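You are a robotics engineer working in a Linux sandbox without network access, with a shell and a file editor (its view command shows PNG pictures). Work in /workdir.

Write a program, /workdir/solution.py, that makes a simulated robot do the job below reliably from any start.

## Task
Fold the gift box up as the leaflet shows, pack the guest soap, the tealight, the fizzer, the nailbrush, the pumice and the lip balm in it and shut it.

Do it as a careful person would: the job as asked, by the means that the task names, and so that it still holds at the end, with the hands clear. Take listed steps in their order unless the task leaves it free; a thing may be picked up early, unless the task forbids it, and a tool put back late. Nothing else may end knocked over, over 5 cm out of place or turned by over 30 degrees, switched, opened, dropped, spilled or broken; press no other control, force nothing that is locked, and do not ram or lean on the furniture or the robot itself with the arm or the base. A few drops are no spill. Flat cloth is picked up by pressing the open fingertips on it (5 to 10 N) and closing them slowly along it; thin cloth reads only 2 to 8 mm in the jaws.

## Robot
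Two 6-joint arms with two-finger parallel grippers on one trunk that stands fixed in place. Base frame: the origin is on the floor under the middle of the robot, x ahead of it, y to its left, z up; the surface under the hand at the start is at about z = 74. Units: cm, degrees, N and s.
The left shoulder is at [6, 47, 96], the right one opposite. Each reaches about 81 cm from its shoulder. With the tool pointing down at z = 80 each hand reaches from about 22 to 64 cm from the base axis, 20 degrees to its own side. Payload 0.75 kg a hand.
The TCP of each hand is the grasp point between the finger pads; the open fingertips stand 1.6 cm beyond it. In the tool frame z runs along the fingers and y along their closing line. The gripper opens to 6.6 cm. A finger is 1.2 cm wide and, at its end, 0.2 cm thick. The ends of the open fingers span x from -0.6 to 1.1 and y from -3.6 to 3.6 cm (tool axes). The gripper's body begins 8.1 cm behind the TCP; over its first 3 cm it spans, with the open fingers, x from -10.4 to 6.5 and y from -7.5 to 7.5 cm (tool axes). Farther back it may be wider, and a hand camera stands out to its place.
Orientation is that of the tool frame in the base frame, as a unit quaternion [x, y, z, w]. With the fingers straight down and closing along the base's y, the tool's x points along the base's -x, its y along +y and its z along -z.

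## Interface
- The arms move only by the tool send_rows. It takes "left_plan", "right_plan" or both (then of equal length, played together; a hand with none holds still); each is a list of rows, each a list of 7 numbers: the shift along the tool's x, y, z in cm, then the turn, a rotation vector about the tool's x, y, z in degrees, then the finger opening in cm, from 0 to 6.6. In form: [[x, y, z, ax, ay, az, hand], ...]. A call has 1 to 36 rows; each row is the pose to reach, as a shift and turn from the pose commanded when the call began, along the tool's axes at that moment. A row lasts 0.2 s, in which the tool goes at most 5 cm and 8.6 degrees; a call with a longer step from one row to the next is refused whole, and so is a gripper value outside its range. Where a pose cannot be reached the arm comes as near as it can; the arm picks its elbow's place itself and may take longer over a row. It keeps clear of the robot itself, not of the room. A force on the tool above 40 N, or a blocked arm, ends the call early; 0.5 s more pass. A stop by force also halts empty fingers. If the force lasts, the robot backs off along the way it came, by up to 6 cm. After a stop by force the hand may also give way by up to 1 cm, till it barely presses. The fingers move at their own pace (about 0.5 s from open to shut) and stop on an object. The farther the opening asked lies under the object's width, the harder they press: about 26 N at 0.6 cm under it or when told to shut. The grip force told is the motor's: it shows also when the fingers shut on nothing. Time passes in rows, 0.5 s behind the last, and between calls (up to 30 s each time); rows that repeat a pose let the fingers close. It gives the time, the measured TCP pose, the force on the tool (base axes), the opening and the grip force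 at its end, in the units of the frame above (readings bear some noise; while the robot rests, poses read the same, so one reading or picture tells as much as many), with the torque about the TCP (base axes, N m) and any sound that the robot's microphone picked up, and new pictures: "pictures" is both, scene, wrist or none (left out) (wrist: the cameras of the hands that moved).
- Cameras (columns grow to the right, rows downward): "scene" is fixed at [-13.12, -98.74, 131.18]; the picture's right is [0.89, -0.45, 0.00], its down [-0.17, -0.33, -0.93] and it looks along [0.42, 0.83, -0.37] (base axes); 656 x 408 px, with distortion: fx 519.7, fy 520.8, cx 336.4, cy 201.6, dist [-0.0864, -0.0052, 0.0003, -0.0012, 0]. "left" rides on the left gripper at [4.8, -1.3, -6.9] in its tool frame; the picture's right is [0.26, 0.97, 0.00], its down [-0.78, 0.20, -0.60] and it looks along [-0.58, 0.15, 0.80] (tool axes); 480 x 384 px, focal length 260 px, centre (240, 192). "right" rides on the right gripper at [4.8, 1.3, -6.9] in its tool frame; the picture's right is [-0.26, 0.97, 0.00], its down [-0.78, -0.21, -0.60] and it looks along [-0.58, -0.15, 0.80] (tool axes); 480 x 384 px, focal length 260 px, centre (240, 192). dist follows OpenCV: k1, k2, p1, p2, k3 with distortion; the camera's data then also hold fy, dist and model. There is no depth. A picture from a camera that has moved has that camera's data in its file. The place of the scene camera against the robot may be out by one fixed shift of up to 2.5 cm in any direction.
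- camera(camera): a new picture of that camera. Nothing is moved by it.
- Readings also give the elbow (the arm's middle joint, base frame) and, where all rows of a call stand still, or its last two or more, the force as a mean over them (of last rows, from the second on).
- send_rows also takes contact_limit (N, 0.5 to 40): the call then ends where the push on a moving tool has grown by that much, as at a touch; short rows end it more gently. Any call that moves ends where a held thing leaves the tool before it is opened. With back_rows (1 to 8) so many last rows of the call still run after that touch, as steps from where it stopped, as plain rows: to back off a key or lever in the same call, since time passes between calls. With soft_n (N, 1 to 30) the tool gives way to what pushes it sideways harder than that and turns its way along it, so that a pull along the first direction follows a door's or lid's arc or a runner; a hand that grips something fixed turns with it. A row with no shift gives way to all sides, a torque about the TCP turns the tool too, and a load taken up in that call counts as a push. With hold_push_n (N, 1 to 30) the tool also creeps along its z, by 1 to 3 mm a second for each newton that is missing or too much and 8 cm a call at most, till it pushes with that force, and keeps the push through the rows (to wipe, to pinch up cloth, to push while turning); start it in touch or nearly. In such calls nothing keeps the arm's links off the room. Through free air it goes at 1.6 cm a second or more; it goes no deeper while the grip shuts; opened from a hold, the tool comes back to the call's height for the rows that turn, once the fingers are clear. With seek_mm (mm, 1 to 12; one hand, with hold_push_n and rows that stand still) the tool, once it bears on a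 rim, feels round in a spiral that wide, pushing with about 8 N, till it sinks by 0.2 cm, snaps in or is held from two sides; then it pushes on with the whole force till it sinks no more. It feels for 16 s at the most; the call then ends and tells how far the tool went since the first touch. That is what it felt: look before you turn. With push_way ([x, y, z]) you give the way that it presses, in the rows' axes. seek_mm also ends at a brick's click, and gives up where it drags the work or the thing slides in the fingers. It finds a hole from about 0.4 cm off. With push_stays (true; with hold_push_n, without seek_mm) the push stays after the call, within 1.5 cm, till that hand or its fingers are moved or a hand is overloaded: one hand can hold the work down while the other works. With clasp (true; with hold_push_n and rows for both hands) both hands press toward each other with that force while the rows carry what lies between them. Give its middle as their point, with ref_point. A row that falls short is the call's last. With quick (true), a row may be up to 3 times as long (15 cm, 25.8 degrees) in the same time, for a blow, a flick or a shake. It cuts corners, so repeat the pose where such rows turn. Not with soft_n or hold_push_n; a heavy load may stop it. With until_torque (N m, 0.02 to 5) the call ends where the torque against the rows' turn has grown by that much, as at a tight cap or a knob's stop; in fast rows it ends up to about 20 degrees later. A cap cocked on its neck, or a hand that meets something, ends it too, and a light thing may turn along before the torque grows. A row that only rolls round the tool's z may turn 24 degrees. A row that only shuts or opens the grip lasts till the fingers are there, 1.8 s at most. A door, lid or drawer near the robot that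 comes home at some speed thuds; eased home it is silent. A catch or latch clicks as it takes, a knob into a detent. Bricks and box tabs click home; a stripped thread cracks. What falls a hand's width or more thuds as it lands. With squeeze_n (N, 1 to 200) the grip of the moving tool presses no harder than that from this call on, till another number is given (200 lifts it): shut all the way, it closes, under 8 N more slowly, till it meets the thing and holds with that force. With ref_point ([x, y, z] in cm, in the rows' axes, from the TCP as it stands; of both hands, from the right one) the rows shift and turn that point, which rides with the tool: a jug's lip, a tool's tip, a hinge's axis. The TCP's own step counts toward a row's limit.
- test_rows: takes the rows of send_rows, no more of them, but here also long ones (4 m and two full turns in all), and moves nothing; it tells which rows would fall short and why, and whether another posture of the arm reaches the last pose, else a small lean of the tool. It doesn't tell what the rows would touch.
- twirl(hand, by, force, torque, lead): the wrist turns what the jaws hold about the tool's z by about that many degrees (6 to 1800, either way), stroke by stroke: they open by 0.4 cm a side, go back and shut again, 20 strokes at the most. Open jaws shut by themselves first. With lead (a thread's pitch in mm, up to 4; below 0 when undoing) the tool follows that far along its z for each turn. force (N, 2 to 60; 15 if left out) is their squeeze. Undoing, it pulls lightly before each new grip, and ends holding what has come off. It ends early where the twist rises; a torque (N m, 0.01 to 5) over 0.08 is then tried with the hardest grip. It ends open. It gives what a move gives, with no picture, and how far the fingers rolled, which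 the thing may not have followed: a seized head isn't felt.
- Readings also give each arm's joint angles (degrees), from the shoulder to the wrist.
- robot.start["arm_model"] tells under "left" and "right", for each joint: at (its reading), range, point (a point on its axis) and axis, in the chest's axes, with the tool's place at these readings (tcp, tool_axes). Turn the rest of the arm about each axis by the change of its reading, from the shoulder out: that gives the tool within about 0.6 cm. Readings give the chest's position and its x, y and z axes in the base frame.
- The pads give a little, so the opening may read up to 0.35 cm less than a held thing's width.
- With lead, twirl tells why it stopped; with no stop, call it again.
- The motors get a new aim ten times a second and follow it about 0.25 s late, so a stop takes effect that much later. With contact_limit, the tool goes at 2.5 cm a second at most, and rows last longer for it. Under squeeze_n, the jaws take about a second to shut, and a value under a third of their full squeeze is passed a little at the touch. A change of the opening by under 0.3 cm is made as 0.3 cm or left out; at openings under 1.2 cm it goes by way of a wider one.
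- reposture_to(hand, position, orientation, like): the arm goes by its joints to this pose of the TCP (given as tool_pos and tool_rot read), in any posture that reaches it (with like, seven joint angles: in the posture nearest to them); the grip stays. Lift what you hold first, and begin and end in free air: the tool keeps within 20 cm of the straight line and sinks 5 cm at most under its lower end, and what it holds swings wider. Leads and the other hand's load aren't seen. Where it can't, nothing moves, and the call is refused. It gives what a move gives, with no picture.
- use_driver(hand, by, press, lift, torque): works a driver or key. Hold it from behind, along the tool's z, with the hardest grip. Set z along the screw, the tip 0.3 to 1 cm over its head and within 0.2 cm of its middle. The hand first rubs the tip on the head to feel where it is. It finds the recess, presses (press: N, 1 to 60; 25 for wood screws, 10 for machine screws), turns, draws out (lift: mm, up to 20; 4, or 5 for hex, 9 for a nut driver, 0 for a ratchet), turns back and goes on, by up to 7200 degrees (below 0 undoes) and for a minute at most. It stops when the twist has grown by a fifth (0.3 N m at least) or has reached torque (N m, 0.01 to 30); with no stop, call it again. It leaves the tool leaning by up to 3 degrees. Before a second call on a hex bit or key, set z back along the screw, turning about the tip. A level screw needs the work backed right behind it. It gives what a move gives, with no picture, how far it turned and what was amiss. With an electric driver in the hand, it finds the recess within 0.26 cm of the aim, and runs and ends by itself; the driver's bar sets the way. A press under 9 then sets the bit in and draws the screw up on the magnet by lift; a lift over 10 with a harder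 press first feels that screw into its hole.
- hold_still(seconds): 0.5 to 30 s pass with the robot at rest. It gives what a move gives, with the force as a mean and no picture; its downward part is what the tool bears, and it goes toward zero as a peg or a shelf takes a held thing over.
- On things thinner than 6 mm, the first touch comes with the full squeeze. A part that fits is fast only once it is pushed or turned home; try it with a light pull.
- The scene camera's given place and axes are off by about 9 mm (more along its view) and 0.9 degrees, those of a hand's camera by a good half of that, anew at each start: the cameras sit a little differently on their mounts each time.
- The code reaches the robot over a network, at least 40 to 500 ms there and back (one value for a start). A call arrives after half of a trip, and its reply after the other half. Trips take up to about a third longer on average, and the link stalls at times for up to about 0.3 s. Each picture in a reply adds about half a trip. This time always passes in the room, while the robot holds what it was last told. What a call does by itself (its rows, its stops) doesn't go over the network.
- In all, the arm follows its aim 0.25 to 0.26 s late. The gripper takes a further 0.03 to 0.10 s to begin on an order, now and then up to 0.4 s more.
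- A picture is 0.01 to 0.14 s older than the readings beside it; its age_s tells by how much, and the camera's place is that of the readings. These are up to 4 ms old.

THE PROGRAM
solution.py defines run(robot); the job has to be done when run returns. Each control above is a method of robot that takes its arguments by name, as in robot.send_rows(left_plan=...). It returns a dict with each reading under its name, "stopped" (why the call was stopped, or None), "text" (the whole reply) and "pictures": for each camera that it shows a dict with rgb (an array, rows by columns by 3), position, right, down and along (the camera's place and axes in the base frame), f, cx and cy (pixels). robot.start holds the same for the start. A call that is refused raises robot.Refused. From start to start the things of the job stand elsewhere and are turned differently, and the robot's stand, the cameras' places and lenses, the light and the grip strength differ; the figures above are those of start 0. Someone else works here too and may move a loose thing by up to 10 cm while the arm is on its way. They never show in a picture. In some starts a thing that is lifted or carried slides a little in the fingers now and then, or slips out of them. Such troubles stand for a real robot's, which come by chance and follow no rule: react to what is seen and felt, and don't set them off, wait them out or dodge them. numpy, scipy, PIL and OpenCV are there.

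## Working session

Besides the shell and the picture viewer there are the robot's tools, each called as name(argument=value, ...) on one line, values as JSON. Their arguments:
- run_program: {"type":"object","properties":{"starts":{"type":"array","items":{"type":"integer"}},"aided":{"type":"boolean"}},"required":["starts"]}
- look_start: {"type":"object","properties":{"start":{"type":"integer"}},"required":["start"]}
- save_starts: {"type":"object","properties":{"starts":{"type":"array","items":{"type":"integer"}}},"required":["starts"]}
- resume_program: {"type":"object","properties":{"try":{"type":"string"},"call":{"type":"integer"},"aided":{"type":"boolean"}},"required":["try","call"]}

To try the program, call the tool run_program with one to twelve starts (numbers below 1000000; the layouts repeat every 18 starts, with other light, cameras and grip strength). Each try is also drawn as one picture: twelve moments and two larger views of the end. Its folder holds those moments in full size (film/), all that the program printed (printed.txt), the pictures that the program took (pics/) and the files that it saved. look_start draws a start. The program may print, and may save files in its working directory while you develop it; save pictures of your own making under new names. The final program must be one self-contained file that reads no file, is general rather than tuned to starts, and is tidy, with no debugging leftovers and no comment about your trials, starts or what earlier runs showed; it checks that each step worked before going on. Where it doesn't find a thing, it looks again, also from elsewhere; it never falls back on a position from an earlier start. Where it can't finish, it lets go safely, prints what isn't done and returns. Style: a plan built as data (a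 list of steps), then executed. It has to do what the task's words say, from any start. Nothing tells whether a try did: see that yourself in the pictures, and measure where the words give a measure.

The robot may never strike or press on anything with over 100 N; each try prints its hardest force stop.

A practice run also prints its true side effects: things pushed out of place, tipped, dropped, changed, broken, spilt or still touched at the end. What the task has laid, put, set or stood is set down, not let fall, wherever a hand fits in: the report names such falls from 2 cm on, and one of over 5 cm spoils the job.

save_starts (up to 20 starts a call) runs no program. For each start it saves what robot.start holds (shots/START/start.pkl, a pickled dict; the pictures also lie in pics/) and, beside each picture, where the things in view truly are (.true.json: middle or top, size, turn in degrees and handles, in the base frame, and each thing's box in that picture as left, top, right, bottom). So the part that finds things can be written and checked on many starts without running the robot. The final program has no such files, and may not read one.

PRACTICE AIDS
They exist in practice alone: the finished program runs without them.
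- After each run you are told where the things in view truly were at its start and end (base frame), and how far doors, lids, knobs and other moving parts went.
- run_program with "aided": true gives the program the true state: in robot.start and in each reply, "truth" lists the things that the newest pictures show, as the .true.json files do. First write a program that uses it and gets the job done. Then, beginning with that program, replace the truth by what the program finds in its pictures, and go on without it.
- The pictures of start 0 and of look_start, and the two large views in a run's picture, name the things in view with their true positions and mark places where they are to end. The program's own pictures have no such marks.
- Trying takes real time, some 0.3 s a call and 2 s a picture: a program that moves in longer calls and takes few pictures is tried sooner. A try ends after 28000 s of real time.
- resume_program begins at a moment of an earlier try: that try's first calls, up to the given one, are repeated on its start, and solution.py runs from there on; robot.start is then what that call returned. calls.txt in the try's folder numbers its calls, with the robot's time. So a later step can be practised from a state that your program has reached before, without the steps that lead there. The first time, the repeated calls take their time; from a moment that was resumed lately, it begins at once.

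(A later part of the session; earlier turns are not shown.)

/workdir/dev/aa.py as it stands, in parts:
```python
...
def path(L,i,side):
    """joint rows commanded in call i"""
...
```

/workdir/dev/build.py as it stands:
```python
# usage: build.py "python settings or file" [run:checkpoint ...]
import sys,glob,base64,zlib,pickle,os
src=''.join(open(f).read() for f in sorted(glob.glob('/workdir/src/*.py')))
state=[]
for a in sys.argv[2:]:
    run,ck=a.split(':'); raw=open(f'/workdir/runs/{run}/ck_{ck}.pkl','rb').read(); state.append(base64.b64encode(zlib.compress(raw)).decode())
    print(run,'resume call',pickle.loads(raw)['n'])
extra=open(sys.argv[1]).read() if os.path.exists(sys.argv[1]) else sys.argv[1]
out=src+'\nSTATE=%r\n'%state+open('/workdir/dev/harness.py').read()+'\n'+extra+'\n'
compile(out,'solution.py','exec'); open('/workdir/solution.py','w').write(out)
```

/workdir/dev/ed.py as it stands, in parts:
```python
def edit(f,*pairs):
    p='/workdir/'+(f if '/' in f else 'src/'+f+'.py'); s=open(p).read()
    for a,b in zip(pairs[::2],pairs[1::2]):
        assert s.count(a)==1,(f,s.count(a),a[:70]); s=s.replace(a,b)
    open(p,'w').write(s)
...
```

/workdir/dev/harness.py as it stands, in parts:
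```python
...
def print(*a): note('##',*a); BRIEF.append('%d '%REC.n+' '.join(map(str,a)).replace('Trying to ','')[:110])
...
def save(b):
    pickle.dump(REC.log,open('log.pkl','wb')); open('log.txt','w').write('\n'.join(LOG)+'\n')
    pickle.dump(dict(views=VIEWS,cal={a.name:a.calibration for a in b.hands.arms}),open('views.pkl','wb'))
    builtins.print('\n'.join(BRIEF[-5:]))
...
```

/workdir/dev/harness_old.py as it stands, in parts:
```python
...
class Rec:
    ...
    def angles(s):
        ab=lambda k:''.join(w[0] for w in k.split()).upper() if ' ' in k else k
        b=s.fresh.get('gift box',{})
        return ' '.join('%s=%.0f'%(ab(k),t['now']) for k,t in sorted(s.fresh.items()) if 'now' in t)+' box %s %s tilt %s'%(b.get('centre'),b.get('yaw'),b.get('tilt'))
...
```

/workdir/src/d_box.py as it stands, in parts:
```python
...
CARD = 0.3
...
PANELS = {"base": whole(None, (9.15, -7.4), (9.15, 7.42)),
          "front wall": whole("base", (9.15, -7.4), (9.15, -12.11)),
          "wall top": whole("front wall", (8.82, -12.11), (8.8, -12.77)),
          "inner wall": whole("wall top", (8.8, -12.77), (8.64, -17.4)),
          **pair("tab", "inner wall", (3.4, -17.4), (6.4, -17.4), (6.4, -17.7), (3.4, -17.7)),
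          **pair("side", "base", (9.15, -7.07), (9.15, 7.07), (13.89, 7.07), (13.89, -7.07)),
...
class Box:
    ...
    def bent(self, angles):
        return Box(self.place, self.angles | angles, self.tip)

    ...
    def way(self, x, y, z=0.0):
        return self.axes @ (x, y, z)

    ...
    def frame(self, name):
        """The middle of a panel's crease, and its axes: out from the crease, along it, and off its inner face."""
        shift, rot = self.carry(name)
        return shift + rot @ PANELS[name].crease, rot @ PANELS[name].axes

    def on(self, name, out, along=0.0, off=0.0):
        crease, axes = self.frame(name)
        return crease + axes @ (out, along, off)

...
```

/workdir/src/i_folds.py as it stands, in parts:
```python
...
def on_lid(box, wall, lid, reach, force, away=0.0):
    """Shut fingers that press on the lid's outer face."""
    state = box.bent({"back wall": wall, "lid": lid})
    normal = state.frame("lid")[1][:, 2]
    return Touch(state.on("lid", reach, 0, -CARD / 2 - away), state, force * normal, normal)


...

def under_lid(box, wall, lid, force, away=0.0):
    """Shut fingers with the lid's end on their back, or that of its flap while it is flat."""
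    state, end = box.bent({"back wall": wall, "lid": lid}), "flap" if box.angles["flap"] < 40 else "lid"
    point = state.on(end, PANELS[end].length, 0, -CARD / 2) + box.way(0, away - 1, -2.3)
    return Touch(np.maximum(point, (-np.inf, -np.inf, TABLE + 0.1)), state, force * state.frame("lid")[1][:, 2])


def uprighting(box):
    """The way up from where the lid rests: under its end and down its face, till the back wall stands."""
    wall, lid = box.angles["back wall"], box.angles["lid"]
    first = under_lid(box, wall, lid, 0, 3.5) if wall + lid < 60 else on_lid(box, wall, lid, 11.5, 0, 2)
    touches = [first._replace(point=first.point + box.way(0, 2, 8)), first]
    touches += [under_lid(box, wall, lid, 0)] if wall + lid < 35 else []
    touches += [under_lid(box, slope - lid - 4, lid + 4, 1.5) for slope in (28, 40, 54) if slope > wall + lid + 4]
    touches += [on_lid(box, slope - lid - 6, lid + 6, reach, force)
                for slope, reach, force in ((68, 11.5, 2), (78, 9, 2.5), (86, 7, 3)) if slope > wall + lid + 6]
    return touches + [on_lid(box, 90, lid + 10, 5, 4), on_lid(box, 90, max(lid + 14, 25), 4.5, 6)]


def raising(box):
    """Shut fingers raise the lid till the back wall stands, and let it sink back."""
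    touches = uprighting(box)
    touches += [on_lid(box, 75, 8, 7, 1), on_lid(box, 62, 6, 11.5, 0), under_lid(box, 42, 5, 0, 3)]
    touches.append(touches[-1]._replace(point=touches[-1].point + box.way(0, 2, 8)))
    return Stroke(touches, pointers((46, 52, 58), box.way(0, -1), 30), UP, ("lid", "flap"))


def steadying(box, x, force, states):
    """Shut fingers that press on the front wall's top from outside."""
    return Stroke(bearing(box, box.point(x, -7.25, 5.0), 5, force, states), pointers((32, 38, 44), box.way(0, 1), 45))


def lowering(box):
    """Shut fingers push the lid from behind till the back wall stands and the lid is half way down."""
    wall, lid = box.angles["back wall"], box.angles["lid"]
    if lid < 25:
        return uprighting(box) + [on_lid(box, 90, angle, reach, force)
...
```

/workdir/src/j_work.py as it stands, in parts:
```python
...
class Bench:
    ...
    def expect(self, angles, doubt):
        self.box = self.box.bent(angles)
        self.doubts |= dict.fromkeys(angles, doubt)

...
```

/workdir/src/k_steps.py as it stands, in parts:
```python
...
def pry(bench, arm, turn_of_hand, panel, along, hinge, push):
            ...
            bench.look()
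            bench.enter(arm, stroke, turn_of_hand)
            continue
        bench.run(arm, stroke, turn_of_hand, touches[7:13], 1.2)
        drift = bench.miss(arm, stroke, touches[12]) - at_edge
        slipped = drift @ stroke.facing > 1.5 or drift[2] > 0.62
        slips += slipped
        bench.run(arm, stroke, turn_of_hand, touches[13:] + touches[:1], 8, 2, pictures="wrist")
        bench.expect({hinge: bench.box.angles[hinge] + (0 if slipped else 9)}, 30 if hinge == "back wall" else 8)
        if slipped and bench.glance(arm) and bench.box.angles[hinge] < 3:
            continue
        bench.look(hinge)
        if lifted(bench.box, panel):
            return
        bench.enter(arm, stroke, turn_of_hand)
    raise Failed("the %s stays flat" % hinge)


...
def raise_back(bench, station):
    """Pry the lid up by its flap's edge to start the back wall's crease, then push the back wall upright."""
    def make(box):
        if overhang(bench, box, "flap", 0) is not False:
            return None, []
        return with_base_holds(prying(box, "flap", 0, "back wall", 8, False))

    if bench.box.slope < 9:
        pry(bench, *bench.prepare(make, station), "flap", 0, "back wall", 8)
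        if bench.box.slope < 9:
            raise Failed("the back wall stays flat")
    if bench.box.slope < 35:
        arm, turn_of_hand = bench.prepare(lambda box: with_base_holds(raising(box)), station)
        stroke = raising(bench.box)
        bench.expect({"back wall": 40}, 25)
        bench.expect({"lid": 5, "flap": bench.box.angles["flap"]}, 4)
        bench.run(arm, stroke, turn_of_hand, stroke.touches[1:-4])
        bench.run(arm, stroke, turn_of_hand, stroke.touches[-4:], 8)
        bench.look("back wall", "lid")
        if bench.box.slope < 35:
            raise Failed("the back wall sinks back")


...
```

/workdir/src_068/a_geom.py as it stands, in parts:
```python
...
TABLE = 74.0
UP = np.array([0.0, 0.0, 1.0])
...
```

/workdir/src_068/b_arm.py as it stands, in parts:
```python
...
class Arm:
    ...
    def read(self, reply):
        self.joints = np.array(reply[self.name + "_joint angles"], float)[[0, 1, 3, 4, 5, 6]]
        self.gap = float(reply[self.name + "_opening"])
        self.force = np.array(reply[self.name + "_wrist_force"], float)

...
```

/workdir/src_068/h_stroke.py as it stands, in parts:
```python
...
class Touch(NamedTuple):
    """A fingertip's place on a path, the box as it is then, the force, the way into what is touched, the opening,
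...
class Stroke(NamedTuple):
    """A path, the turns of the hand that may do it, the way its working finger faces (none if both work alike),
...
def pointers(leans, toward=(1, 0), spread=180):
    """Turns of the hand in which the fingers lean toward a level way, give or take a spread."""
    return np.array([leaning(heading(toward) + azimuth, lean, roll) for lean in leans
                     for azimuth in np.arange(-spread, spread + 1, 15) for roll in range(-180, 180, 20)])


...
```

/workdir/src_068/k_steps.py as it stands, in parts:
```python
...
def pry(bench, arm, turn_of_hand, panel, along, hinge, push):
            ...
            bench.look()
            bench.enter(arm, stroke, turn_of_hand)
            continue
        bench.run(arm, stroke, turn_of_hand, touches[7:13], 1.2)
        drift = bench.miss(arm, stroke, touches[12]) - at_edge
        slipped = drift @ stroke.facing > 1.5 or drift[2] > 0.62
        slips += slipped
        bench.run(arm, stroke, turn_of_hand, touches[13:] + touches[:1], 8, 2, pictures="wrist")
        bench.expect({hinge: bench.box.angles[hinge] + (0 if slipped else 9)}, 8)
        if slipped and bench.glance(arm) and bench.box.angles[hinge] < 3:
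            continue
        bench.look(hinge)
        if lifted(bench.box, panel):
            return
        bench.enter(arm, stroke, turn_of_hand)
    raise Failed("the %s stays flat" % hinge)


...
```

```bash
cd /workdir; sed -n 330,574p src/k_steps.py; cat src/f_track.py
```

```text
    pat_lid(bench, *pusher)


def pat_lid(bench, arm, stroke, turn_of_hand):
    """Press the lid home, lift the hand off and see how the lid stays."""
    touches = patting(bench.box).touches
    bench.run(arm, stroke, turn_of_hand, touches[2:3], 3, 2)
    bench.run(arm, stroke, turn_of_hand, touches[3:], 3)
    bench.expect({"back wall": 88, "lid": 93}, 90)
    bench.expect({"flap": 86}, 2)
    bench.park(bench.hands.other(arm))
    bench.look("lid")


def shut_lid(bench, station):
    """Tuck the lid's flap in, and press the lid till it lies level."""
    if bench.box.slope < TUCKED:
        tuck_flap(bench, station)
    for _ in range(2):
        if TUCKED <= bench.box.slope < LEVEL:
            stroke = patting(bench.box)
            arm, (turns, _) = max(((arm, rank(arm, stroke, bench.things())) for arm in bench.hands.arms),
                                  key=lambda option: option[1][1].max(initial=0))
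            if not len(turns):
                raise Failed("no hand reaches the lid")
            bench.park(bench.hands.other(arm))
            bench.enter(arm, stroke, turns[0])
            pat_lid(bench, arm, stroke, turns[0])
    if bench.box.slope < LEVEL:
        raise Failed("the lid does not stay shut")


# ---------------------------------------------------------------- packing

GRIP = 10


def inside(box, place):
    return bool(np.all(np.abs((place - box.place)[:2] @ rot_z(box.place[2])[:2, :2]) < (9, 7.4)))


def contents(bench, box):
    return [WARES[name].block(slot_place(box, slot), TABLE + 2 * CARD) for name, slot in bench.packed.items()]


def sight_ware(bench, views, name, reach=3):
    """Note where views show a thing, and any other that is not packed yet. Says whether they show it.
    Within a reach of where it last lay its shape is enough, for it may have turned over."""
    names = [other for other in WARES if other not in bench.packed]
    found = find_wares(views, names, bench.edge, bench.box.blocks() + [bench.leaflet])
    if name not in found:
        found |= find_inside(views[-1], name, bench.box, contents(bench, bench.box))
    if name not in found:
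        likes = find_wares(views, [name], bench.edge, bench.box.blocks() + bench.things(name), 0.2)
        found |= {name: place for place in likes.values() if np.hypot(*(place - bench.wares.get(name, 0))[:2]) < reach}
    bench.wares |= {other: place for other, place in found.items() if other == name or other not in bench.wares
                    or np.hypot(*(place - bench.wares[other])[:2]) < 12}
    return name in found


def search(bench, name):
    """Look for a thing round where it last lay, then all over the table. Says whether it was found."""
    areas = [(arm, table_side(arm, bench.edge + 2), 4, (30, 38, 46)) for arm in bench.hands.arms]
    if name in bench.wares:
        last = vec(*bench.wares[name][:2], TABLE)
        areas.sort(key=lambda area: area[0].sign * last[1])
        areas[:0] = [(areas[0][0], middle + vec(*product((-8, 0, 8), (-8, 0, 8), (0,))), 2, (28, 35, 42))
                     for middle in (last, bench.box.point(0, 0))]
    views = []
    for arm, *area in areas:
        bench.park(bench.hands.other(arm))
        for view in bench.scout(arm, *area):
            views.append(view)
            if sight_ware(bench, [view], name):
                return True
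    return bool(views) and sight_ware(bench, views, name, np.inf)


def slot_place(box, slot):
    return vec(*box.point(*slot[:2])[:2], box.place[2] + slot[2])


def lean_of(turns):
    """How far hands lean about their closing line, toward their camera's side or away from it."""
    return np.round(np.degrees(np.arcsin(turns[..., 2, 0])))


class Haul(NamedTuple):
    """A thing's way to a target in the box or on the table; the fingers close across it, or askew by an angle."""
    name: str
    target: tuple
    boxed: bool
    skew: float = 0

    @property
    def width(self):
        return WARES[self.name].size[1 if abs(self.skew) < 45 else 0]

    def held_by(self, arm):
        return -0.6 < arm.gap - self.width < 0.6 + abs(self.skew) / 30

    def stroke(self, box, place, play):
        yaws = range(0, 360, 15) if WARES[self.name].round else (0, 180)
        turns = ramps(rot_z(place[2] + self.skew)[:, 1], (0,), yaws, range(0, 46, 9))
        return handling(box, vec(*place[:2], TABLE + CARD * inside(box, place)), turns,
                        min(self.width + play + abs(self.skew) / 25, WIDE_OPEN))

    def taking(self, box, place):
        return self.stroke(box, place, 1.2 if inside(box, place) else 2.4)

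    def putting(self, box):
        return self.stroke(box, slot_place(box, self.target) if self.boxed else vec(*self.target), 0.5)


def share_haul(bench, box, haul):
    """The best worth, arm and turns of its hand for a haul; the hand leans alike at both ends."""
    best = 0.0, None, None, None
    things = bench.things(haul.name) + contents(bench, box)
    for arm in bench.hands.arms:
        takes, taking = rank(arm, haul.taking(box, bench.wares[haul.name]), things)
        if len(takes):
            puts, putting = rank(arm, haul.putting(box), things)
            worth = (0.8 * np.minimum(taking[:, None], putting) + 0.1 * (taking[:, None] + putting)
                     - 0.002 * np.abs(lean_of(puts))) * (lean_of(takes)[:, None] == lean_of(puts))
            if worth.size and worth.max() > best[0]:
                i, k = np.unravel_index(worth.argmax(), worth.shape)
                best = worth.max(), arm, takes[i], puts[k]
    return best


def grip(bench, haul, arm, stroke, turn_of_hand):
    """Shut the fingers gently; where they stop short because their tips drag on the floor, raise them a little."""
    down = stroke.touches[-1]
    for rise in (0, 0.4, 0.8):
        bench.run(arm, stroke, turn_of_hand, [down._replace(point=down.point + rise * UP, opening=0.01)],
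                  rest=7, squeeze_n=GRIP)
        if haul.held_by(arm):
            return
        if arm.gap < haul.width:
            break
    raise Failed("the %s is not in the fingers" % haul.name)


def take_ware(bench, haul):
    """Grip a thing where it lies. Gives the arm, its stroke and its hand's turns for both ends of the haul."""
    name = haul.name
    for _ in range(4):
        _, arm, take, put = share_haul(bench, bench.box, haul)
        if arm is None:
            raise Failed("no way is found to move the %s" % name)
        planned = bench.wares[name]
        bench.park(bench.hands.other(arm))
        bench.enter(arm, haul.taking(bench.box, planned), take, picture=True)
        if not sight_ware(bench, [bench.hands.view(arm)], name) and not search(bench, name):
            raise Failed("the %s is not found" % name)
        twist = wrap(2 * (bench.wares[name] - planned)[2]) / 2
        if np.hypot(*(bench.wares[name] - planned)[:2]) < 1.5 and abs(twist) < 15:
            break
    else:
        raise Failed("the %s does not lie still" % name)
    stroke, take = haul.taking(bench.box, bench.wares[name]), rot_z(twist) @ take
    _, near, down = stroke.touches
    bench.enter(arm, stroke, take)
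    bench.run(arm, stroke, take, [near, down], 7, 2)
    grip(bench, haul, arm, stroke, take)
    return arm, stroke, take, put


def bring(bench, arm, stroke, turn_of_hand, **options):
    bench.travel(arm, arm.reach(*stroke.pose(stroke.touches[0], turn_of_hand))[0], 0.01, 1.5, **options)


def lay_ware(bench, haul, arm, stroke, turn_of_hand):
    """Set the held thing down from above, and lift the hand off it."""
    above, near, down = stroke.touches
    bench.run(arm, stroke, turn_of_hand, [touch._replace(opening=0.01)
                                          for touch in (above, near, down._replace(force=-1.5 * UP))], 6, 2)
    if not haul.held_by(arm):
        raise Failed("the %s has slipped out" % haul.name)
    bench.run(arm, stroke, turn_of_hand, [down], rest=3)
    bench.run(arm, stroke, turn_of_hand, [near, above], 8, 0, squeeze_n=200)
    bench.run(arm, stroke, turn_of_hand, [above._replace(opening=WIDE_OPEN)], rest=3, pictures="wrist")


def carry_ware(bench, haul):
    """Take a thing to its target, or after a trouble back to where it lay. Gives the arm, which is left above it."""
    arm, stroke, take, put = take_ware(bench, haul)
    planned = bench.box.place
    try:
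        bench.run(arm, stroke, take, [stroke.touches[0]._replace(opening=0.01)], 10, 0)
        bring(bench, arm, haul.putting(bench.box), put, picture=haul.boxed)
        if haul.boxed and not bench.glance(arm):
            bench.look(busy=arm)
            bench.park(bench.hands.other(arm))
        bench.check_place(planned)
        lay_ware(bench, haul, arm, haul.putting(bench.box), put)
    except (Failed, bench.hands.robot.Refused):
        if haul.held_by(arm):
            tip, rot = arm.pose()
            bench.hands.move(arm, [(np.maximum(tip, (-np.inf, -np.inf, TABLE + 8.5)), rot)])
            bring(bench, arm, stroke, take)
            lay_ware(bench, haul, arm, stroke, take)
        else:
            bench.wares[haul.name] = vec(*arm.pose()[0][:2], 0)
        raise
    return arm


def fetch(bench, name):
    """Move a thing that the hand reaches only at a slant to a free spot nearer to its arm."""
    place = bench.wares[name]
    spots = np.array(list(product(np.arange(bench.edge + 7, 54, 2), np.sign(place[1]) * np.arange(20, 50, 2), (TABLE,))))
    spots = spots[distance(spots, bench.box.blocks() + bench.things(name)) > 7]
    spots = spots[np.argsort(np.hypot(spots[:, 0] - 44, np.abs(spots[:, 1]) - 38))[:12:4]]
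    hauls = [Haul(name, (*spot[:2], angle), False, skew) for spot in spots for angle, skew in (
        [(0, 0)] if WARES[name].round else product((0, 45, -45, 90), (0, 15, -15, 30, -30, 90, 78, 102)))]
    if not hauls:
        raise Failed("there is no free spot for the %s" % name)
    haul = max(hauls, key=lambda h: share_haul(bench, bench.box, h)[0] / (1 + abs(h.skew) / 60))
    carry_ware(bench, haul)
    bench.wares[name] = vec(*haul.target)


def pack(bench, name, slot):
    """Lay a thing in its place in the box."""
    haul = Haul(name, slot, True)
    if name not in bench.wares and not search(bench, name):
        raise Failed("the %s is not found" % name)
    place = bench.wares[name]
    if not inside(bench.box, place):
        stroke = haul.taking(Box((-100, 0, 0)), place)
        upright = stroke._replace(turns=stroke.turns[np.abs(lean_of(stroke.turns)) < 20])
        if max(rank(arm, upright, bench.things(name))[1].max(initial=0) for arm in bench.hands.arms) < 0.2:
            fetch(bench, name)
        lid_side = bench.wares[name][1] * bench.box.way(0, 1)[1] > 0
        bench.settle(lambda box: share_haul(bench, box, haul)[0], (37, -7 if lid_side else 7, 180))
    if inside(bench.box, place) and not share_haul(bench, bench.box, haul)[0]:
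        slot = wrap(place - bench.box.place) @ rot_z(bench.box.place[2])
    else:
        arm = carry_ware(bench, haul)
        bench.glance(arm)
        if covered(bench.hands.view(arm), bench.box.point(*slot[:2], CARD + 1.6)) < -0.5:
            raise Failed("the %s is not in its place" % name)
    del bench.wares[name]
    bench.packed[name] = slot


# ---------------------------------------------------------------- following the box in pictures

def is_cut(name, a, b):
    """Whether a panel's edge between two corners is a cut and no crease."""
    creases = [other.crease for other in PANELS.values() if other.parent == name] + [PANELS[name].crease]
    return not any(np.linalg.norm(np.cross(c - a, unit(b - a))) < 0.01 and np.linalg.norm(c - (a + b) / 2) < 1
                   for c in creases)


def edge_samples():
    """Points on the edges of both faces of each panel, the ways out and along there, the panel's number, and
    whether the edge is a cut."""
    samples = [(a + (b - a) * t + face * UP, normal, unit(b - a), (k, is_cut(name, a, b), 0))
               for k, (name, panel) in enumerate(PANELS.items()) for a, b, normal in panel.edges()
               for count in [int(np.linalg.norm(b - a) / 0.6)] for t in (np.arange(count) + 0.5) / max(count, 1)
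               for face in (CARD / 2, -CARD / 2)]
    points, outward, along, kind = np.array(samples).transpose(1, 0, 2)
    return points, outward, along, kind[:, 0].astype(int), kind[:, 1] > 0


def panel_planes():
    """Nine planes round each panel: their normals, a point on each, and whether it is a cut edge."""
    planes = []
    for name, panel in PANELS.items():
        own = [(normal, a, is_cut(name, a, b)) for a, b, normal in panel.edges()]
        own += [(face * UP, panel.crease + face * UP * CARD / 2, False) for face in (1, -1)]
        planes.append(own + own[-1:] * (9 - len(own)))
    return [np.array([[plane[k] for plane in own] for own in planes]) for k in range(3)]


EDGE_POINTS, EDGE_OUTWARD, EDGE_ALONG, EDGE_OWNER, EDGE_CUT = edge_samples()
PLANE_NORMALS, PLANE_POINTS, PLANE_CUT = panel_planes()
STATES = [[rolled(wall, fold) for wall in range(0, 71, 5) for fold in range(0, 141, 10)] + [rolled(89, 179)],
          [{"back wall": wall, "lid": lid} for wall in range(0, 91, 3) for lid in range(-4, 97, 4)],
          *([{name: angle} for angle in range(-60 if "ear" in name else 0, 125, 2)]
            for name in PANELS if name.endswith(("side", "ear", "wing", "flap")))]


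def edges_of(names):
    return np.flatnonzero(np.isin(EDGE_OWNER, [list(PANELS).index(name) for name in names]))


def edge_points(box, chosen):
    """Some edge samples in the base frame, and their panels' turns."""
    shifts, rots = (np.array(part)[EDGE_OWNER[chosen]] for part in zip(*map(box.carry, PANELS)))
    return shifts + np.einsum("nij,nj->ni", rots, EDGE_POINTS[chosen]), rots


def shoot(box, eye, rays):
    """How many of its lengths each ray goes till it meets the box, and whether it meets a printed face."""
    shifts, rots = map(np.array, zip(*map(box.carry, PANELS)))
    normals = np.einsum("pij,pkj->kpi", rots, PLANE_NORMALS)
    ahead = np.sum(normals * (shifts + np.einsum("pij,pkj->kpi", rots, PLANE_POINTS) - eye), -1)
    rate = normals @ rays.T
    meet = ahead[..., None] / np.where(np.abs(rate) < 1e-9, 1e-9, rate)
    entering = np.where(rate < 0, meet, -np.inf)
    enter = entering.max(0)
    depth = np.where((enter < np.where(rate < 0, np.inf, meet).min(0)) & (enter > 0), enter, np.inf)
    first = depth.argmin(0)
    plane = entering[:, first, np.arange(len(rays))].argmax(0)
    return depth.min(0), np.isfinite(depth.min(0)) & ~PLANE_CUT[first, plane]


def outline(view, box, chosen, camera):
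    """Those edge samples at which the picture should show a printed face end: numbers, pixels and ways out."""
    points, rots = edge_points(box, chosen)
    outward, along = (np.einsum("nij,nj->ni", rots, ways[chosen]) for ways in (EDGE_OUTWARD, EDGE_ALONG))
    pixels, normals = view.across(points, outward, along, camera)
    keep = np.all([view.lookup(view.hidden, pixels + k * normals, 1.0) < 0.1 for k in (-3, 3)], 0)
    keep[keep] = shoot(box, camera[0], points[keep] - camera[0])[0] > 0.995
    chosen, pixels, normals = chosen[keep], pixels[keep], normals[keep]
    inner, outer = (shoot(box, camera[0], view.rays(pixels + k * normals, camera))[1] for k in (-0.7, 0.7))
    keep = inner != outer
    return chosen[keep], pixels[keep], (normals * np.where(inner, 1, -1)[:, None])[keep]


def face_ends(view, pixels, normals, window):
    """How sharply a printed face ends near each pixel, and how far along the normal."""
    steps = np.arange(-window - 1.5, window + 1.51, 0.5)
    ray = pixels[:, None] + normals[:, None] * steps[None, :, None]
    level = np.mean([view.lookup(view.teal, ray + k * (normals[:, None, ::-1] * (1, -1))) for k in (-2, 0, 2)], 0)
    fall = (level[:, :-4] - level[:, 4:]) * (view.lookup(view.hidden, ray[:, 2:-2], 1.0) < 0.1)
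    peak = 1 + (np.minimum(fall, 0.45) + 0.05 * fall - 0.15 * np.abs(steps[2:-2]) / window)[:, 1:-1].argmax(1)
    near = np.clip(peak[:, None] + np.arange(-3, 4), 0, fall.shape[1] - 1)
    weight = np.maximum(np.take_along_axis(fall, near, 1), 1e-3) ** 2
    return np.sqrt(weight.max(1)), np.sum(weight * steps[2 + near], 1) / weight.sum(1)


def agreement(view, box, shown, moving):
    """How well a picture bears out the area that some panels cover and the cut edges of the moving ones, in pixels."""
    mask = np.zeros(view.card.shape, np.uint8)
    for name in shown:
        corners = np.clip(view.project(box.corners(name)) - 0.5, -2000, 2000)
        cv2.fillConvexPoly(mask, np.round(corners * 8).astype(np.int32), 1, cv2.LINE_8, 3)
    chosen = edges_of(moving)[::2]
    chosen = chosen[EDGE_CUT[chosen]]
    points, rots = edge_points(box, chosen)
    points, sight = points - rots[:, :, 2] * CARD / 2, view.camera[0] - points
    facing = np.einsum("nij,nj,ni->n", rots, EDGE_OUTWARD[chosen], sight) / np.linalg.norm(sight, axis=1) ** 3
    areas = 0.6 * CARD * view.focal[0] ** 2 * np.maximum(facing, 0)
    areas *= shoot(box, view.camera[0], points - view.camera[0])[0] > 0.995
    return np.sum(view.evidence[mask > 0]) + areas @ view.lookup(view.cuts, view.project(points))


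def scan(view, box, doubts, states):
    """Of some states of a few creases, the one within their doubts that a picture bears out best by far, or none."""
    creases = list(states[0])
    lost = {name for crease, doubt in doubts.items() if doubt > 12 and crease not in creases for name in family(crease)}
    shown = [name for name in PANELS if name not in lost]
    moving = [name for name in family(creases[0]) if name not in lost]
    states = [state for state in states if all(abs(state[name] - box.angles[name]) <= doubts[name] + 2 for name in creases)]
    if not (moving and states):
        return {}
    boxes = [box.bent(state) for state in states]
    scores = np.array([agreement(view, bent, shown, moving) for bent in boxes])
    ends = np.array([[bent.on(name, PANELS[name].length) for name in creases] for bent in boxes])
    rivals = np.linalg.norm(ends - ends[scores.argmax()], axis=-1).max(1) > 1.1 * len(creases)
    return states[scores.argmax()] if scores.max() > scores[rivals].max(initial=-np.inf) + 30 else {}


def refine(view, box, doubts, shift, windows):
    """Fit the place and the creases that are in doubt by a few degrees to a picture.
    Gives the box, the doubts that are left and the share of its outline that fits."""
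    lost = {name for crease, doubt in doubts.items() if doubt > 12 for name in family(crease)}
    free = [name for name, doubt in doubts.items() if doubt > 0 and name not in lost]
    chosen = edges_of([name for name in PANELS if name not in lost])
    pivot = box.point(0, 0)

    def state(x):
        tilt = turn((x[4], x[5], 0))
        return (Box(x[:3], box.angles | dict(zip(free, x[6:])), box.tip),
                (pivot + tilt @ (view.camera[0] - pivot) + x[3] * UP, tilt @ view.camera[1]))

    x = mean = vec(*box.place, 0, 0, 0, *(box.angles[name] for name in free))
    spread = vec(shift, shift, 3 * shift, 0.2, 0.5, 0.5, *(doubts[name] for name in free))
    for window in windows:
        seen, pixels, normals = outline(view, state(x)[0], chosen, state(x)[1])
        sharp, offset = face_ends(view, pixels, normals, window)
        found = sharp > 0.25
        if found.sum() < 12:
            return box, doubts, 0.0
        target = (pixels + normals * offset[:, None])[found]

        def miss(values):
            now, camera = state(values)
            return np.sum((view.project(edge_points(now, seen[found])[0], camera) - target) * normals[found], 1)

        x, covariance = solve(miss, x, mean, spread, 2.5, max(window / 4, 1), 2)
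    left = dict(zip(free, np.sqrt(np.diag(covariance))[6:]))
    return state(x)[0], doubts | left, np.sum(np.abs(miss(x)) < 1.3) / max(len(seen), 30)


def track(view, box, doubts, shift):
    """Fit the box to a picture, from a place that may be out by a shift and creases that are in doubt.
    Gives the box, the doubts that are left and the share of its outline that fits."""
    box, doubts = refine(view, box, doubts, shift, (18, 12, 7, 4))[0], dict(doubts)
    for states in STATES:
        if max(doubts[name] for name in states[0]) > 12:
            angles = scan(view, box, doubts, states)
            box, doubts = box.bent(angles), doubts | dict.fromkeys(angles, 4.5)
    return refine(view, box, doubts, shift, (8, 5, 3, 3))
```

```bash
cd /workdir; ls exp pics | head -30; ls runs | head -20; grep -l -i leaflet exp/* 2>/dev/null | head; python - <<'E'
from PIL import Image
import glob,numpy as np
fs=sorted(glob.glob('runs/002_start0/pics/*.png'))
print(len(fs),fs[:60])
E
```

```text
exp:
drop.py
e1.py
e10.py
e11.py
e12.py
e13.py
e14.py
e15.py
e16.py
e17.py
e18.py
e19.py
e2.py
e20.py
e21.py
e22.py
e23.py
e24.py
e25.py
e26.py
e27.py
e28.py
e29.py
e3.py
e30.py
e31.py
e32.py
e4.py
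e5.py
002_start0
003_start0
004_start2
004_start5
005_start2
006_start2
007_start2
008_start2
009_start2
010_start2
011_start2
012_start2
013_start2
014_start2
015_start2
016_start2
017_start2
018_start2
019_start2
020_start2
0 []
```

```bash
cd /workdir; ls runs/068_start98/pics | grep png | head -40 | tr '\n' ' '; python - <<'E'
from PIL import Image
import glob,numpy as np
fs=sorted(glob.glob('runs/068_start98/pics/*.png'))
fs=[f for f in fs if 'scene' not in f and 13<=int(f.split('/')[-1][:3])<=30][:12]
ims=[Image.open(f).convert('RGB').resize((400,320)) for f in fs]
W=Image.new('RGB',(1600,320*((len(ims)+3)//4)))
for i,m in enumerate(ims): W.paste(m,(400*(i%4),320*(i//4)))
W.save('v/a.png'); print(fs)
E
```

```text
000_left.png 000_right.png 000_scene.png 003_left.png 003_right.png 005_left.png 005_right.png 006_left.png 006_right.png 008_left.png 008_right.png 010_left.png 010_right.png 011_left.png 011_right.png 013_left.png 013_right.png 017_left.png 019_left.png 020_left.png 023_right.png 024_right.png 026_right.png 028_right.png 038_right.png 039_right.png 046_left.png 052_left.png 052_right.png 054_left.png 080_left.png 084_right.png 093_left.png 095_right.png 101_left.png 106_left.png 106_right.png 108_left.png 127_left.png 130_right.png ['runs/068_start98/pics/013_left.png', 'runs/068_start98/pics/013_right.png', 'runs/068_start98/pics/017_left.png', 'runs/068_start98/pics/019_left.png', 'runs/068_start98/pics/020_left.png', 'runs/068_start98/pics/023_right.png', 'runs/068_start98/pics/024_right.png', 'runs/068_start98/pics/026_right.png', 'runs/068_start98/pics/028_right.png']
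```

View /workdir/v/a.png

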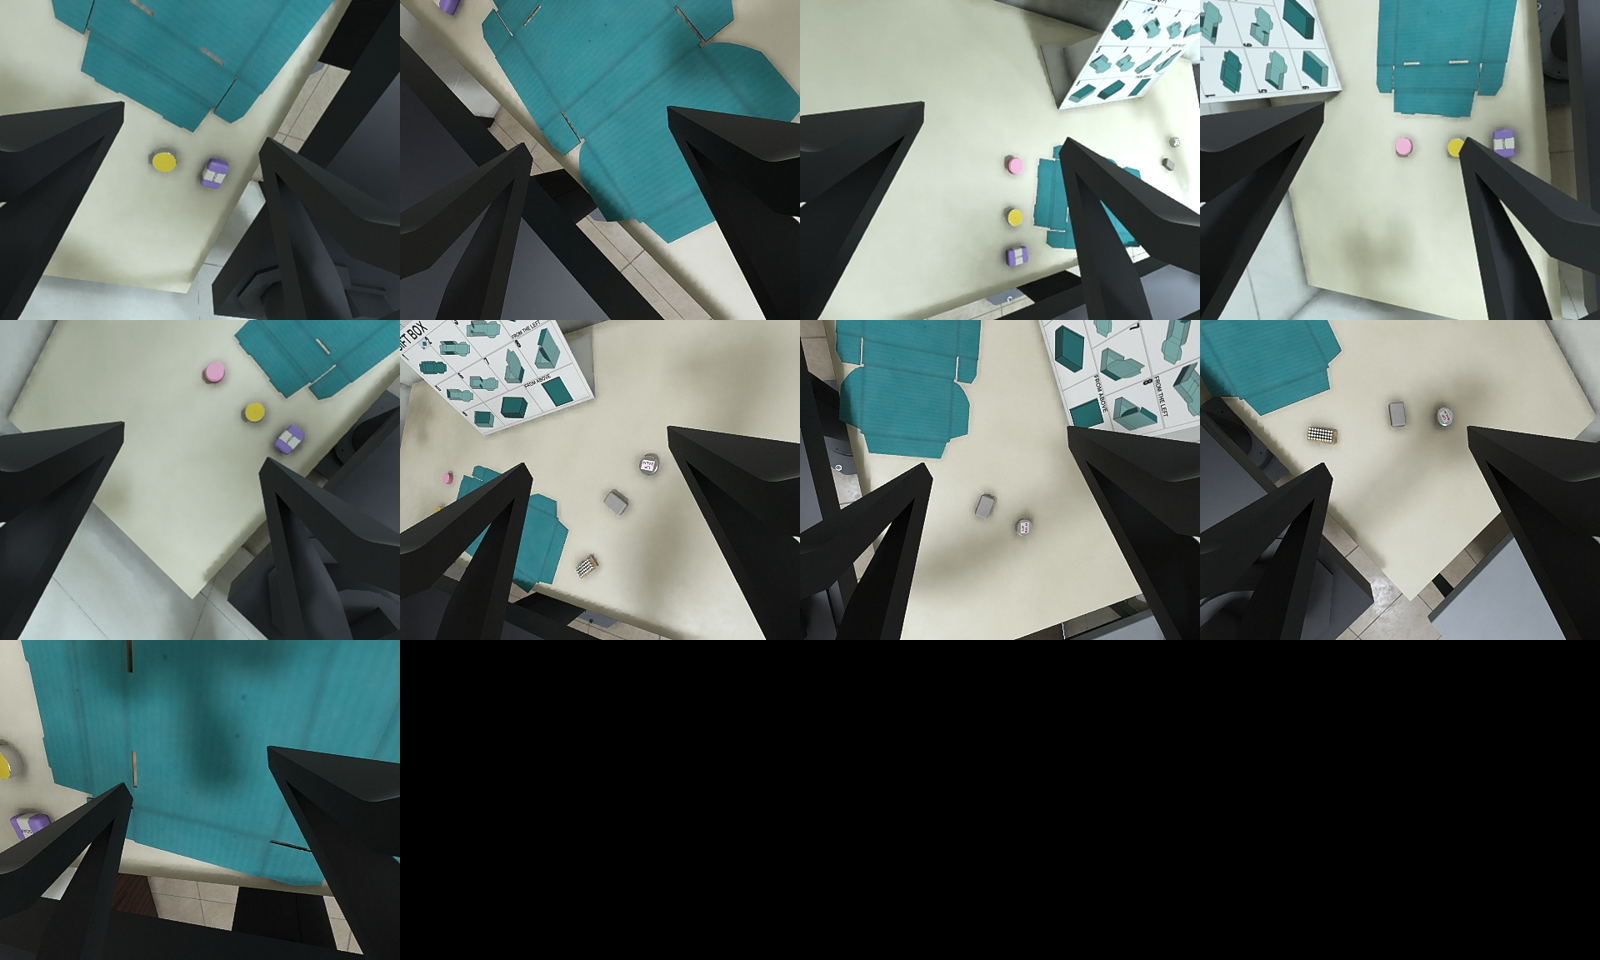

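```bash
cd /workdir; python - <<'E'
from PIL import Image
a=Image.open('runs/068_start98/pics/023_right.png').convert('RGB').crop((0,0,250,150)).resize((1000,600),Image.LANCZOS)
b=Image.open('runs/068_start98/pics/024_right.png').convert('RGB').crop((280,0,480,150)).resize((800,600),Image.LANCZOS).rotate(90,expand=True)
W=Image.new('RGB',(1600,800)); W.paste(a,(0,0)); W.paste(b,(1000,0)); W.save('v/a.png')
E
```

```text
(no output)
```

View /workdir/v/a.png

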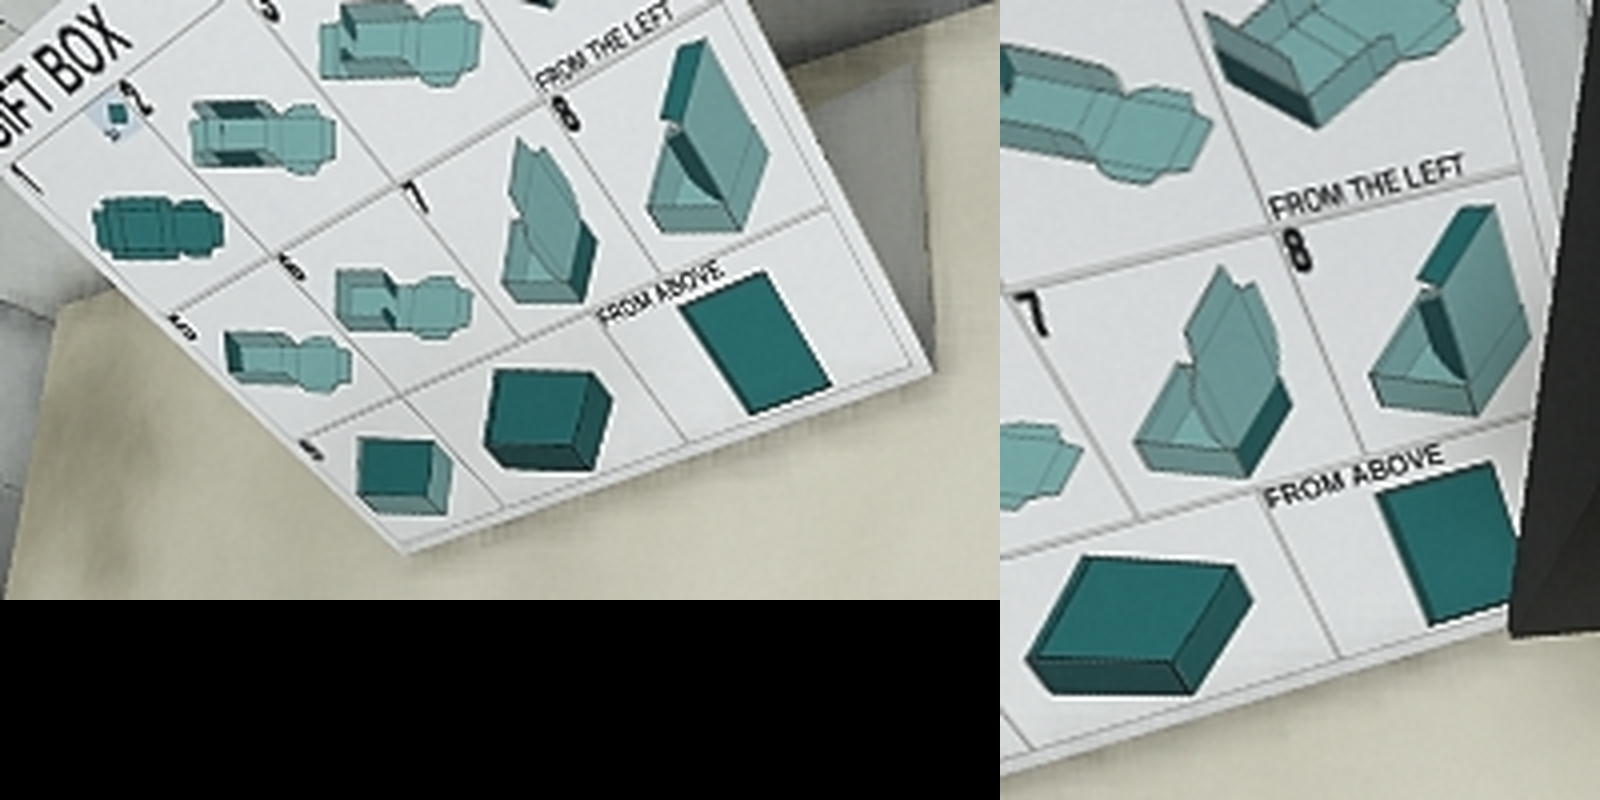

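```bash
cd /workdir; cat dev/ed.py; cat dev/lg.sh; python - <<'E'
import sys; sys.path.insert(0,'dev')
from ed import *
s=open('src/i_folds.py').read(); o=open('src_068/i_folds.py').read()
def fn(t,name):
    a=t.index('def %s('%name); b=t.index('\n\n\ndef ',a); return t[a:b]
for n in ('under_lid','uprighting'): s=s.replace(fn(s,n),fn(o,n))
s=s.replace(fn(s,'raising'),'''def raising(box):
    """Shut fingers get under the end of the flat flap, raise the lid till the back wall stands, and let it sink back.
    The end slides toward their tips, for a push along the lid would bend the lid's crease and not the back wall's."""
    lid = box.angles["lid"]

    def at(slope, below, load=0.0, away=0.0):
        state = box.bent({"back wall": slope - lid - 8 * load, "lid": lid + 8 * load})
        point = state.on("flap", PANELS["flap"].length, 0, -CARD / 2) + box.way(0, away - 0.45 * below, -below)
        return Touch(np.maximum(point, (-np.inf, -np.inf, TABLE + 0.2)), state, 1.2 * load * state.frame("lid")[1][:, 2])

    touches = [at(box.slope, -6, away=4), at(box.slope, 4, away=4), at(box.slope, 4, away=0.6)]
    touches += [at(slope, below, 1) for slope, below in ((30, 3), (43, 2.6), (56, 2.2), (70, 1.8)) if slope > box.slope + 6]
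    touches += [on_lid(box, slope - lid - 8, lid + 8, reach, force)
                for slope, reach, force in ((80, 14, 1.5), (88, 10.5, 2.5), (94, 7, 3))]
    touches += [on_lid(box, 90, max(lid + 10, 15), 5, 5), on_lid(box, 78, lid + 6, 11, 1)]
    touches += [at(66, 1.8), at(50, 1.5, away=2.5), at(50, -5, away=2.5)]
    return Stroke(touches, pointers((46, 52, 58), box.way(0, -1), 30), UP, ("lid", "flap"))''')
open('src/i_folds.py','w').write(s)
edit('k_steps','''        bench.expect({hinge: bench.box.angles[hinge] + (0 if slipped else 9)}, 30 if hinge == "back wall" else 8)
''','''        bench.expect({hinge: bench.box.angles[hinge] + (0 if slipped else 9)}, 8)
        if hinge == "back wall":
            bench.expect({name: bench.box.angles[name] for name in ROCKED}, 30)
''')
edit('k_steps','''        bench.expect({"back wall": 40}, 25)
        bench.expect({"lid": 5, "flap": bench.box.angles["flap"]}, 4)
''','''        bench.expect({"back wall": 40, "lid": 10}, 90)
''')
E
SHORT=1 timeout 550 python dev/dry.py 0 2
```

```text
def edit(f,*pairs):
    p='/workdir/'+(f if '/' in f else 'src/'+f+'.py'); s=open(p).read()
    for a,b in zip(pairs[::2],pairs[1::2]):
        assert s.count(a)==1,(f,s.count(a),a[:70]); s=s.replace(a,b)
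    open(p,'w').write(s)
def between(f,a,b,new):
    p='/workdir/'+(f if '/' in f else 'src/'+f+'.py'); s=open(p).read()
    i=s.index(a); k=s.index(b,i+1) if b else len(s); open(p,'w').write(s[:i]+new+s[k:])
#!/bin/bash
# lg.sh run from to
sed 's/np.float64//g; s/  */ /g; s/\[ /[/g; s/\. / /g; s/\.\]/]/g' runs/$1/log.txt | awk -v a=$2 -v b=$3 '$1>=a && $1<=b' | cut -c1-${4:-200}
0 (42,11,179) e26 0.94 0.94|lw ->(40,8,170) 0.44|f 0.31|rw ->(40,15,200) 0.38|gs  T692 P56 cpu50
2 (44,-5,172) e25 0.80 0.80|lw ->(40,8,170) 0.44|f 0.31|rw ->(37,8,190) 0.18|gs  T660 P54 cpu43
```

```bash
cd /workdir; python dev/build.py "STEPS=4; SPY=(7,); TRIES=3" 067_start92:7
```

```text
067_start92 resume call 209
```

resume_program(try="067_start92", call=209, aided=true)

```text
start 92: the program ran to its end; ended at 589 s after 23 calls; force stops 0; side effects: none; picture: runs/072_start92/film.png
truly, at the start (base frame, cm): gift box middle [44.0, -4.9, 74.1], turned 172.0 degrees; guest soap middle [44.0, 30.3, 74.9], turned -146.0 degrees; gift box inside top [44.0, -5.1, 74.3], turned 172.0 degrees; tealight middle [43.7, 20.1, 74.8], turned 145.0 degrees; fizzer middle [55.6, 30.8, 74.9], turned -121.0 degrees; nailbrush middle [61.4, -27.0, 74.9], turned 167.0 degrees; pumice middle [54.0, -47.4, 74.9], turned -47.0 degrees; lip balm middle [44.1, -40.2, 74.9], turned 29.0 degrees; gift box lid middle [41.4, -23.8, 74.1], turned to 0.0 degrees (shut 90.0, open 0.0); gift box lid flap middle [40.1, -32.5, 74.1], turned to 0.0 degrees (shut 90.0, open 0.0); gift box right lid wing middle [31.0, -22.6, 74.1], turned to 0.0 degrees (shut 90.0, open 0.0); gift box back wall middle [42.7, -14.6, 74.1], turned to -0.0 degrees (shut 90.0, open 0.0); gift box left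 lid wing middle [51.7, -25.5, 74.1], turned to 0.0 degrees (shut 90.0, open 0.0); gift box right back ear middle [31.3, -12.9, 74.1], turned to 0.0 degrees (shut 90.0, open 0.0); gift box left back ear middle [54.1, -16.1, 74.1], turned to 0.0 degrees (shut 90.0, open 0.0); gift box right front ear middle [34.0, 6.6, 74.1], turned to -0.0 degrees (shut 90.0, open 0.0)
truly, at the end (base frame, cm): gift box middle [39.9, -0.6, 74.2], turned 179.0 degrees; guest soap middle [44.0, 30.3, 74.9], turned -146.0 degrees; gift box inside top [39.9, -0.8, 74.3], turned 179.0 degrees; tealight middle [43.7, 20.1, 74.8], turned 145.0 degrees; fizzer middle [55.6, 30.8, 74.9], turned -121.0 degrees; nailbrush middle [61.4, -27.0, 74.9], turned 167.0 degrees; pumice middle [54.0, -47.4, 74.9], turned -47.0 degrees; lip balm middle [44.1, -40.2, 74.9], turned 29.0 degrees; gift box lid flap middle [39.5, -28.3, 76.2], turned to 1.0 degrees (shut 90.0, open 0.0); gift box lid middle [39.6, -19.6, 75.0], turned to 7.4 degrees (shut 90.0, open 0.0); gift box left lid wing middle [50.1, -20.0, 75.1], turned to 0.0 degrees (shut 90.0, open 0.0); gift box right lid wing middle [29.1, -19.7, 75.1], turned to 0.3 degrees (shut 90.0, open 0.0); gift box wall top middle [40.0, 6.5, 78.9], turned to 80.8 degrees (shut 90.0, open 0.0); gift box left back ear middle [46.3, -8.1, 76.4], turned to 83.6 degrees (shut 90.0, open 0.0); gift box back wall middle [39.8, -10.4, 74.2], turned to -0.0 degrees (shut 90.0, open 0.0); gift box front wall middle [40.0, 6.8, 76.5], turned to 89.5 degrees (shut 90.0, open 0.0)
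truly, parts that move: gift box lid turns from 90 (shut) to 0 (open) degrees: 0 at the start, 0 to 14 on the way, 7.4 at the end; gift box lid flap turns from 90 (shut) to 0 (open) degrees: 0 at the start, 0 to 3.7 on the way, 1 at the end; gift box right lid wing turns from 90 (shut) to 0 (open) degrees: 0 at the start, 0 to 0.3 on the way, 0.3 at the end; gift box back wall turns from 90 (shut) to 0 (open) degrees: -0 at the start, -0 to -0 on the way, -0 at the end; gift box left lid wing turns from 90 (shut) to 0 (open) degrees: 0 at the start, 0 to 0 on the way, 0 at the end; gift box right back ear turns from 90 (shut) to 0 (open) degrees: 0 at the start, 0 to 88.8 on the way, 88.7 at the end; gift box left back ear turns from 90 (shut) to 0 (open) degrees: 0 at the start, 0 to 83.6 on the way, 83.6 at the end; gift box right front ear turns from 90 (shut) to 0 (open) degrees: -0 at the start, -0 to -0 on the way, -0 at the end
225 raise the back wall: the back wall stays flat.
229 raise the back wall: no way is found for the hands.
231 raise the back wall: no way is found for the hands.
reached step 7, call 232, t 589, real 145
```

```bash
cd /workdir; dev/lg.sh 072_start92 209 240 220
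```

```text
209 504 == step 7 raise the back wall
210 506 spy FW=90 IW=98 LBE=84 LS=92 RBE=89 RS=92 WT=81 box [40.1 -0.4 179.4] l [-1.9 -2 0.7] F[3 -3 16] r [-1.4 29.9 34.9] F[-3 -2 -1]
211 509 spy box [40.1 -0.4 179.4] l [-1.8 -2.1 8.4] F[2 -0 -5] r [-1.4 30 35.1] F[-4 -2 -0]
212 515 spy box [40.1 -0.4 179.4] l [0 1.2 9.5] F[5 -7 1] r [-1.4 30 35.2] F[-4 -2 -0]
212 515 glance l #0 [(0.81)] err [-0.1 0 0.2] | BAD WT 90/81 IW 89/98
213 518 spy box [40.1 -0.4 179.4] l [0.1 -2.3 0.9] F[4 -3 4] r [-1.4 30 35.2] F[-3 -2 1]
214 520 spy box [40.1 -0.4 179.4] l [0 -2.1 0.6] F[6 -8 18] r [-1.4 30 35.3] F[-4 -1 0]
215 521 spy box [40.1 -0.4 179.4] l [0 -2.2 0.5] F[1 -2 26] r [-1.4 30 35.3] F[-3 -1 0]
216 522 spy box [40.1 -0.4 179.4] l [0 -2.2 0.6] F[1 -3 21] r [-1.4 30 35.3] F[-3 -1 -0]
217 524 spy box [40.1 -0.4 179.4] l [0.1 -2.1 0.5] F[1 -3 21] r [0.3 27.8 10.1] F[-1 -1 3]
217 524 glance r #1 [(1.0)] err [0.1 -0 -0 ] | BAD WT 90/81 IW 89/98
217 524 prepared right q [24 16 110 10 54 26] hold [51 48 83 14 34 -131]
218 528 spy box [40.1 -0.4 179.4] l [0 -2.1 0.5] F[1 -4 21] r [0.2 28 0.6] F[4 1 24]
218 528 miss [0.22 0.14 0.31] F [4 1 24]
219 530 spy box [40.1 -0.4 179.4] l [0 -2.1 0.5] F[4 -4 20] r [0.2 28 0.6] F[4 3 17]
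219 530 miss [0.21 0.2 0 ] F [4 3 17]
220 532 spy box [40.1 -0.4 179.4] l [0 -2.1 0.6] F[5 -13 20] r [0.3 26.5 0.7] F[5 12 -2]
220 532 miss [0.29 0.01 0.05] F [5 12 -2]
221 540 spy lid=14 LF=4 box [40.1 -0.4 179.4] l [0 -2.1 0.5] F[4 -12 21] r [0.2 25.4 8.8] F[1 10 -4]
222 548 spy LS=91 lid=7 box [40.1 -0.4 179.4] l [-0 -2.1 0.6] F[3 -10 20] r [1 19.7 16.2] F[-1 0 -5]
223 551 spy box [40.1 -0.4 179.4] l [-0 -2.1 0.6] F[3 -9 20] r [1.1 17.8 18.3] F[2 2 -3]
223 551 miss [1.02 -1.51 0.13] F [2 2 -3]
224 555 spy LF=1 box [40.2 -0.5 179.4] l [0.1 -2.1 0.5] F[3 -2 21] r [0.1 27.8 10.6] F[7 5 0]
224 555 glance r #2 [(1.0)] BW=5~3 lid=1~3 err [0 -0.1 0.2] | BAD WT 90/81 IW 89/98
225 558 spy box [40.2 -0.5 179.4] l [0.1 -2 0.5] F[2 -3 21] r [1.6 17.5 18.9] F[-9 -2 -1]
225 558 glance r* #3 [(0.92)] BW=1~2 lid=5~2 err [-0.2 -0.1 0.1] | BAD WT 90/81 IW 89/98
225 558 ## Trying to raise the back wall: the back wall stays flat.
226 561 spy box [40.2 -0.6 179.4] l [-0.2 0.7 4.3] F[3 -5 -3] r [1.6 17.3 19 ] F[-9 -2 -2]
227 563 spy box [40.2 -0.6 179.4] l [-0.2 0.8 4.4] F[3 -5 -3] r [-1.5 29.6 34.6] F[-1 1 -4]
228 566 spy box [40.2 -0.6 179.4] l [-1 -31.9 34.5] F[-8 4 5] r [-1.5 29.6 34.7] F[-2 1 -4]
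229 568 spy box [40.2 -0.6 179.4] l [-0.9 -32 34.4] F[-8 4 4] r [9.8 10.1 25.5] F[8 7 -3]
229 568 glance r* #4 [(0.75)] err [-0.1 -0.1 0 ] | BAD WT 90/81 IW 89/98
229 568 ## Trying to raise the back wall: no way is found for the hands.
230 577 spy box [40.2 -0.6 179.4] l [-0.9 -32.1 34.4] F[-6 3 2] r [-1.2 29.9 34.6] F[-8 -4 4]
231 580 spy box [40.2 -0.6 179.4] l [-0.9 -32.1 34.4] F[-4 3 2] r [9.8 10.2 25.4] F[9 7 -3]
231 580 glance r* #5 [(0.74)] err [-0.2 -0.2 0 ] | BAD WT 90/81 IW 89/98
231 580 ## Trying to raise the back wall: no way is found for the hands.
232 589 spy box [40.2 -0.6 179.4] l [-0.8 -32.2 34.4] F[-3 1 2] r [-1.3 29.9 34.7] F[-8 -3 4]
```

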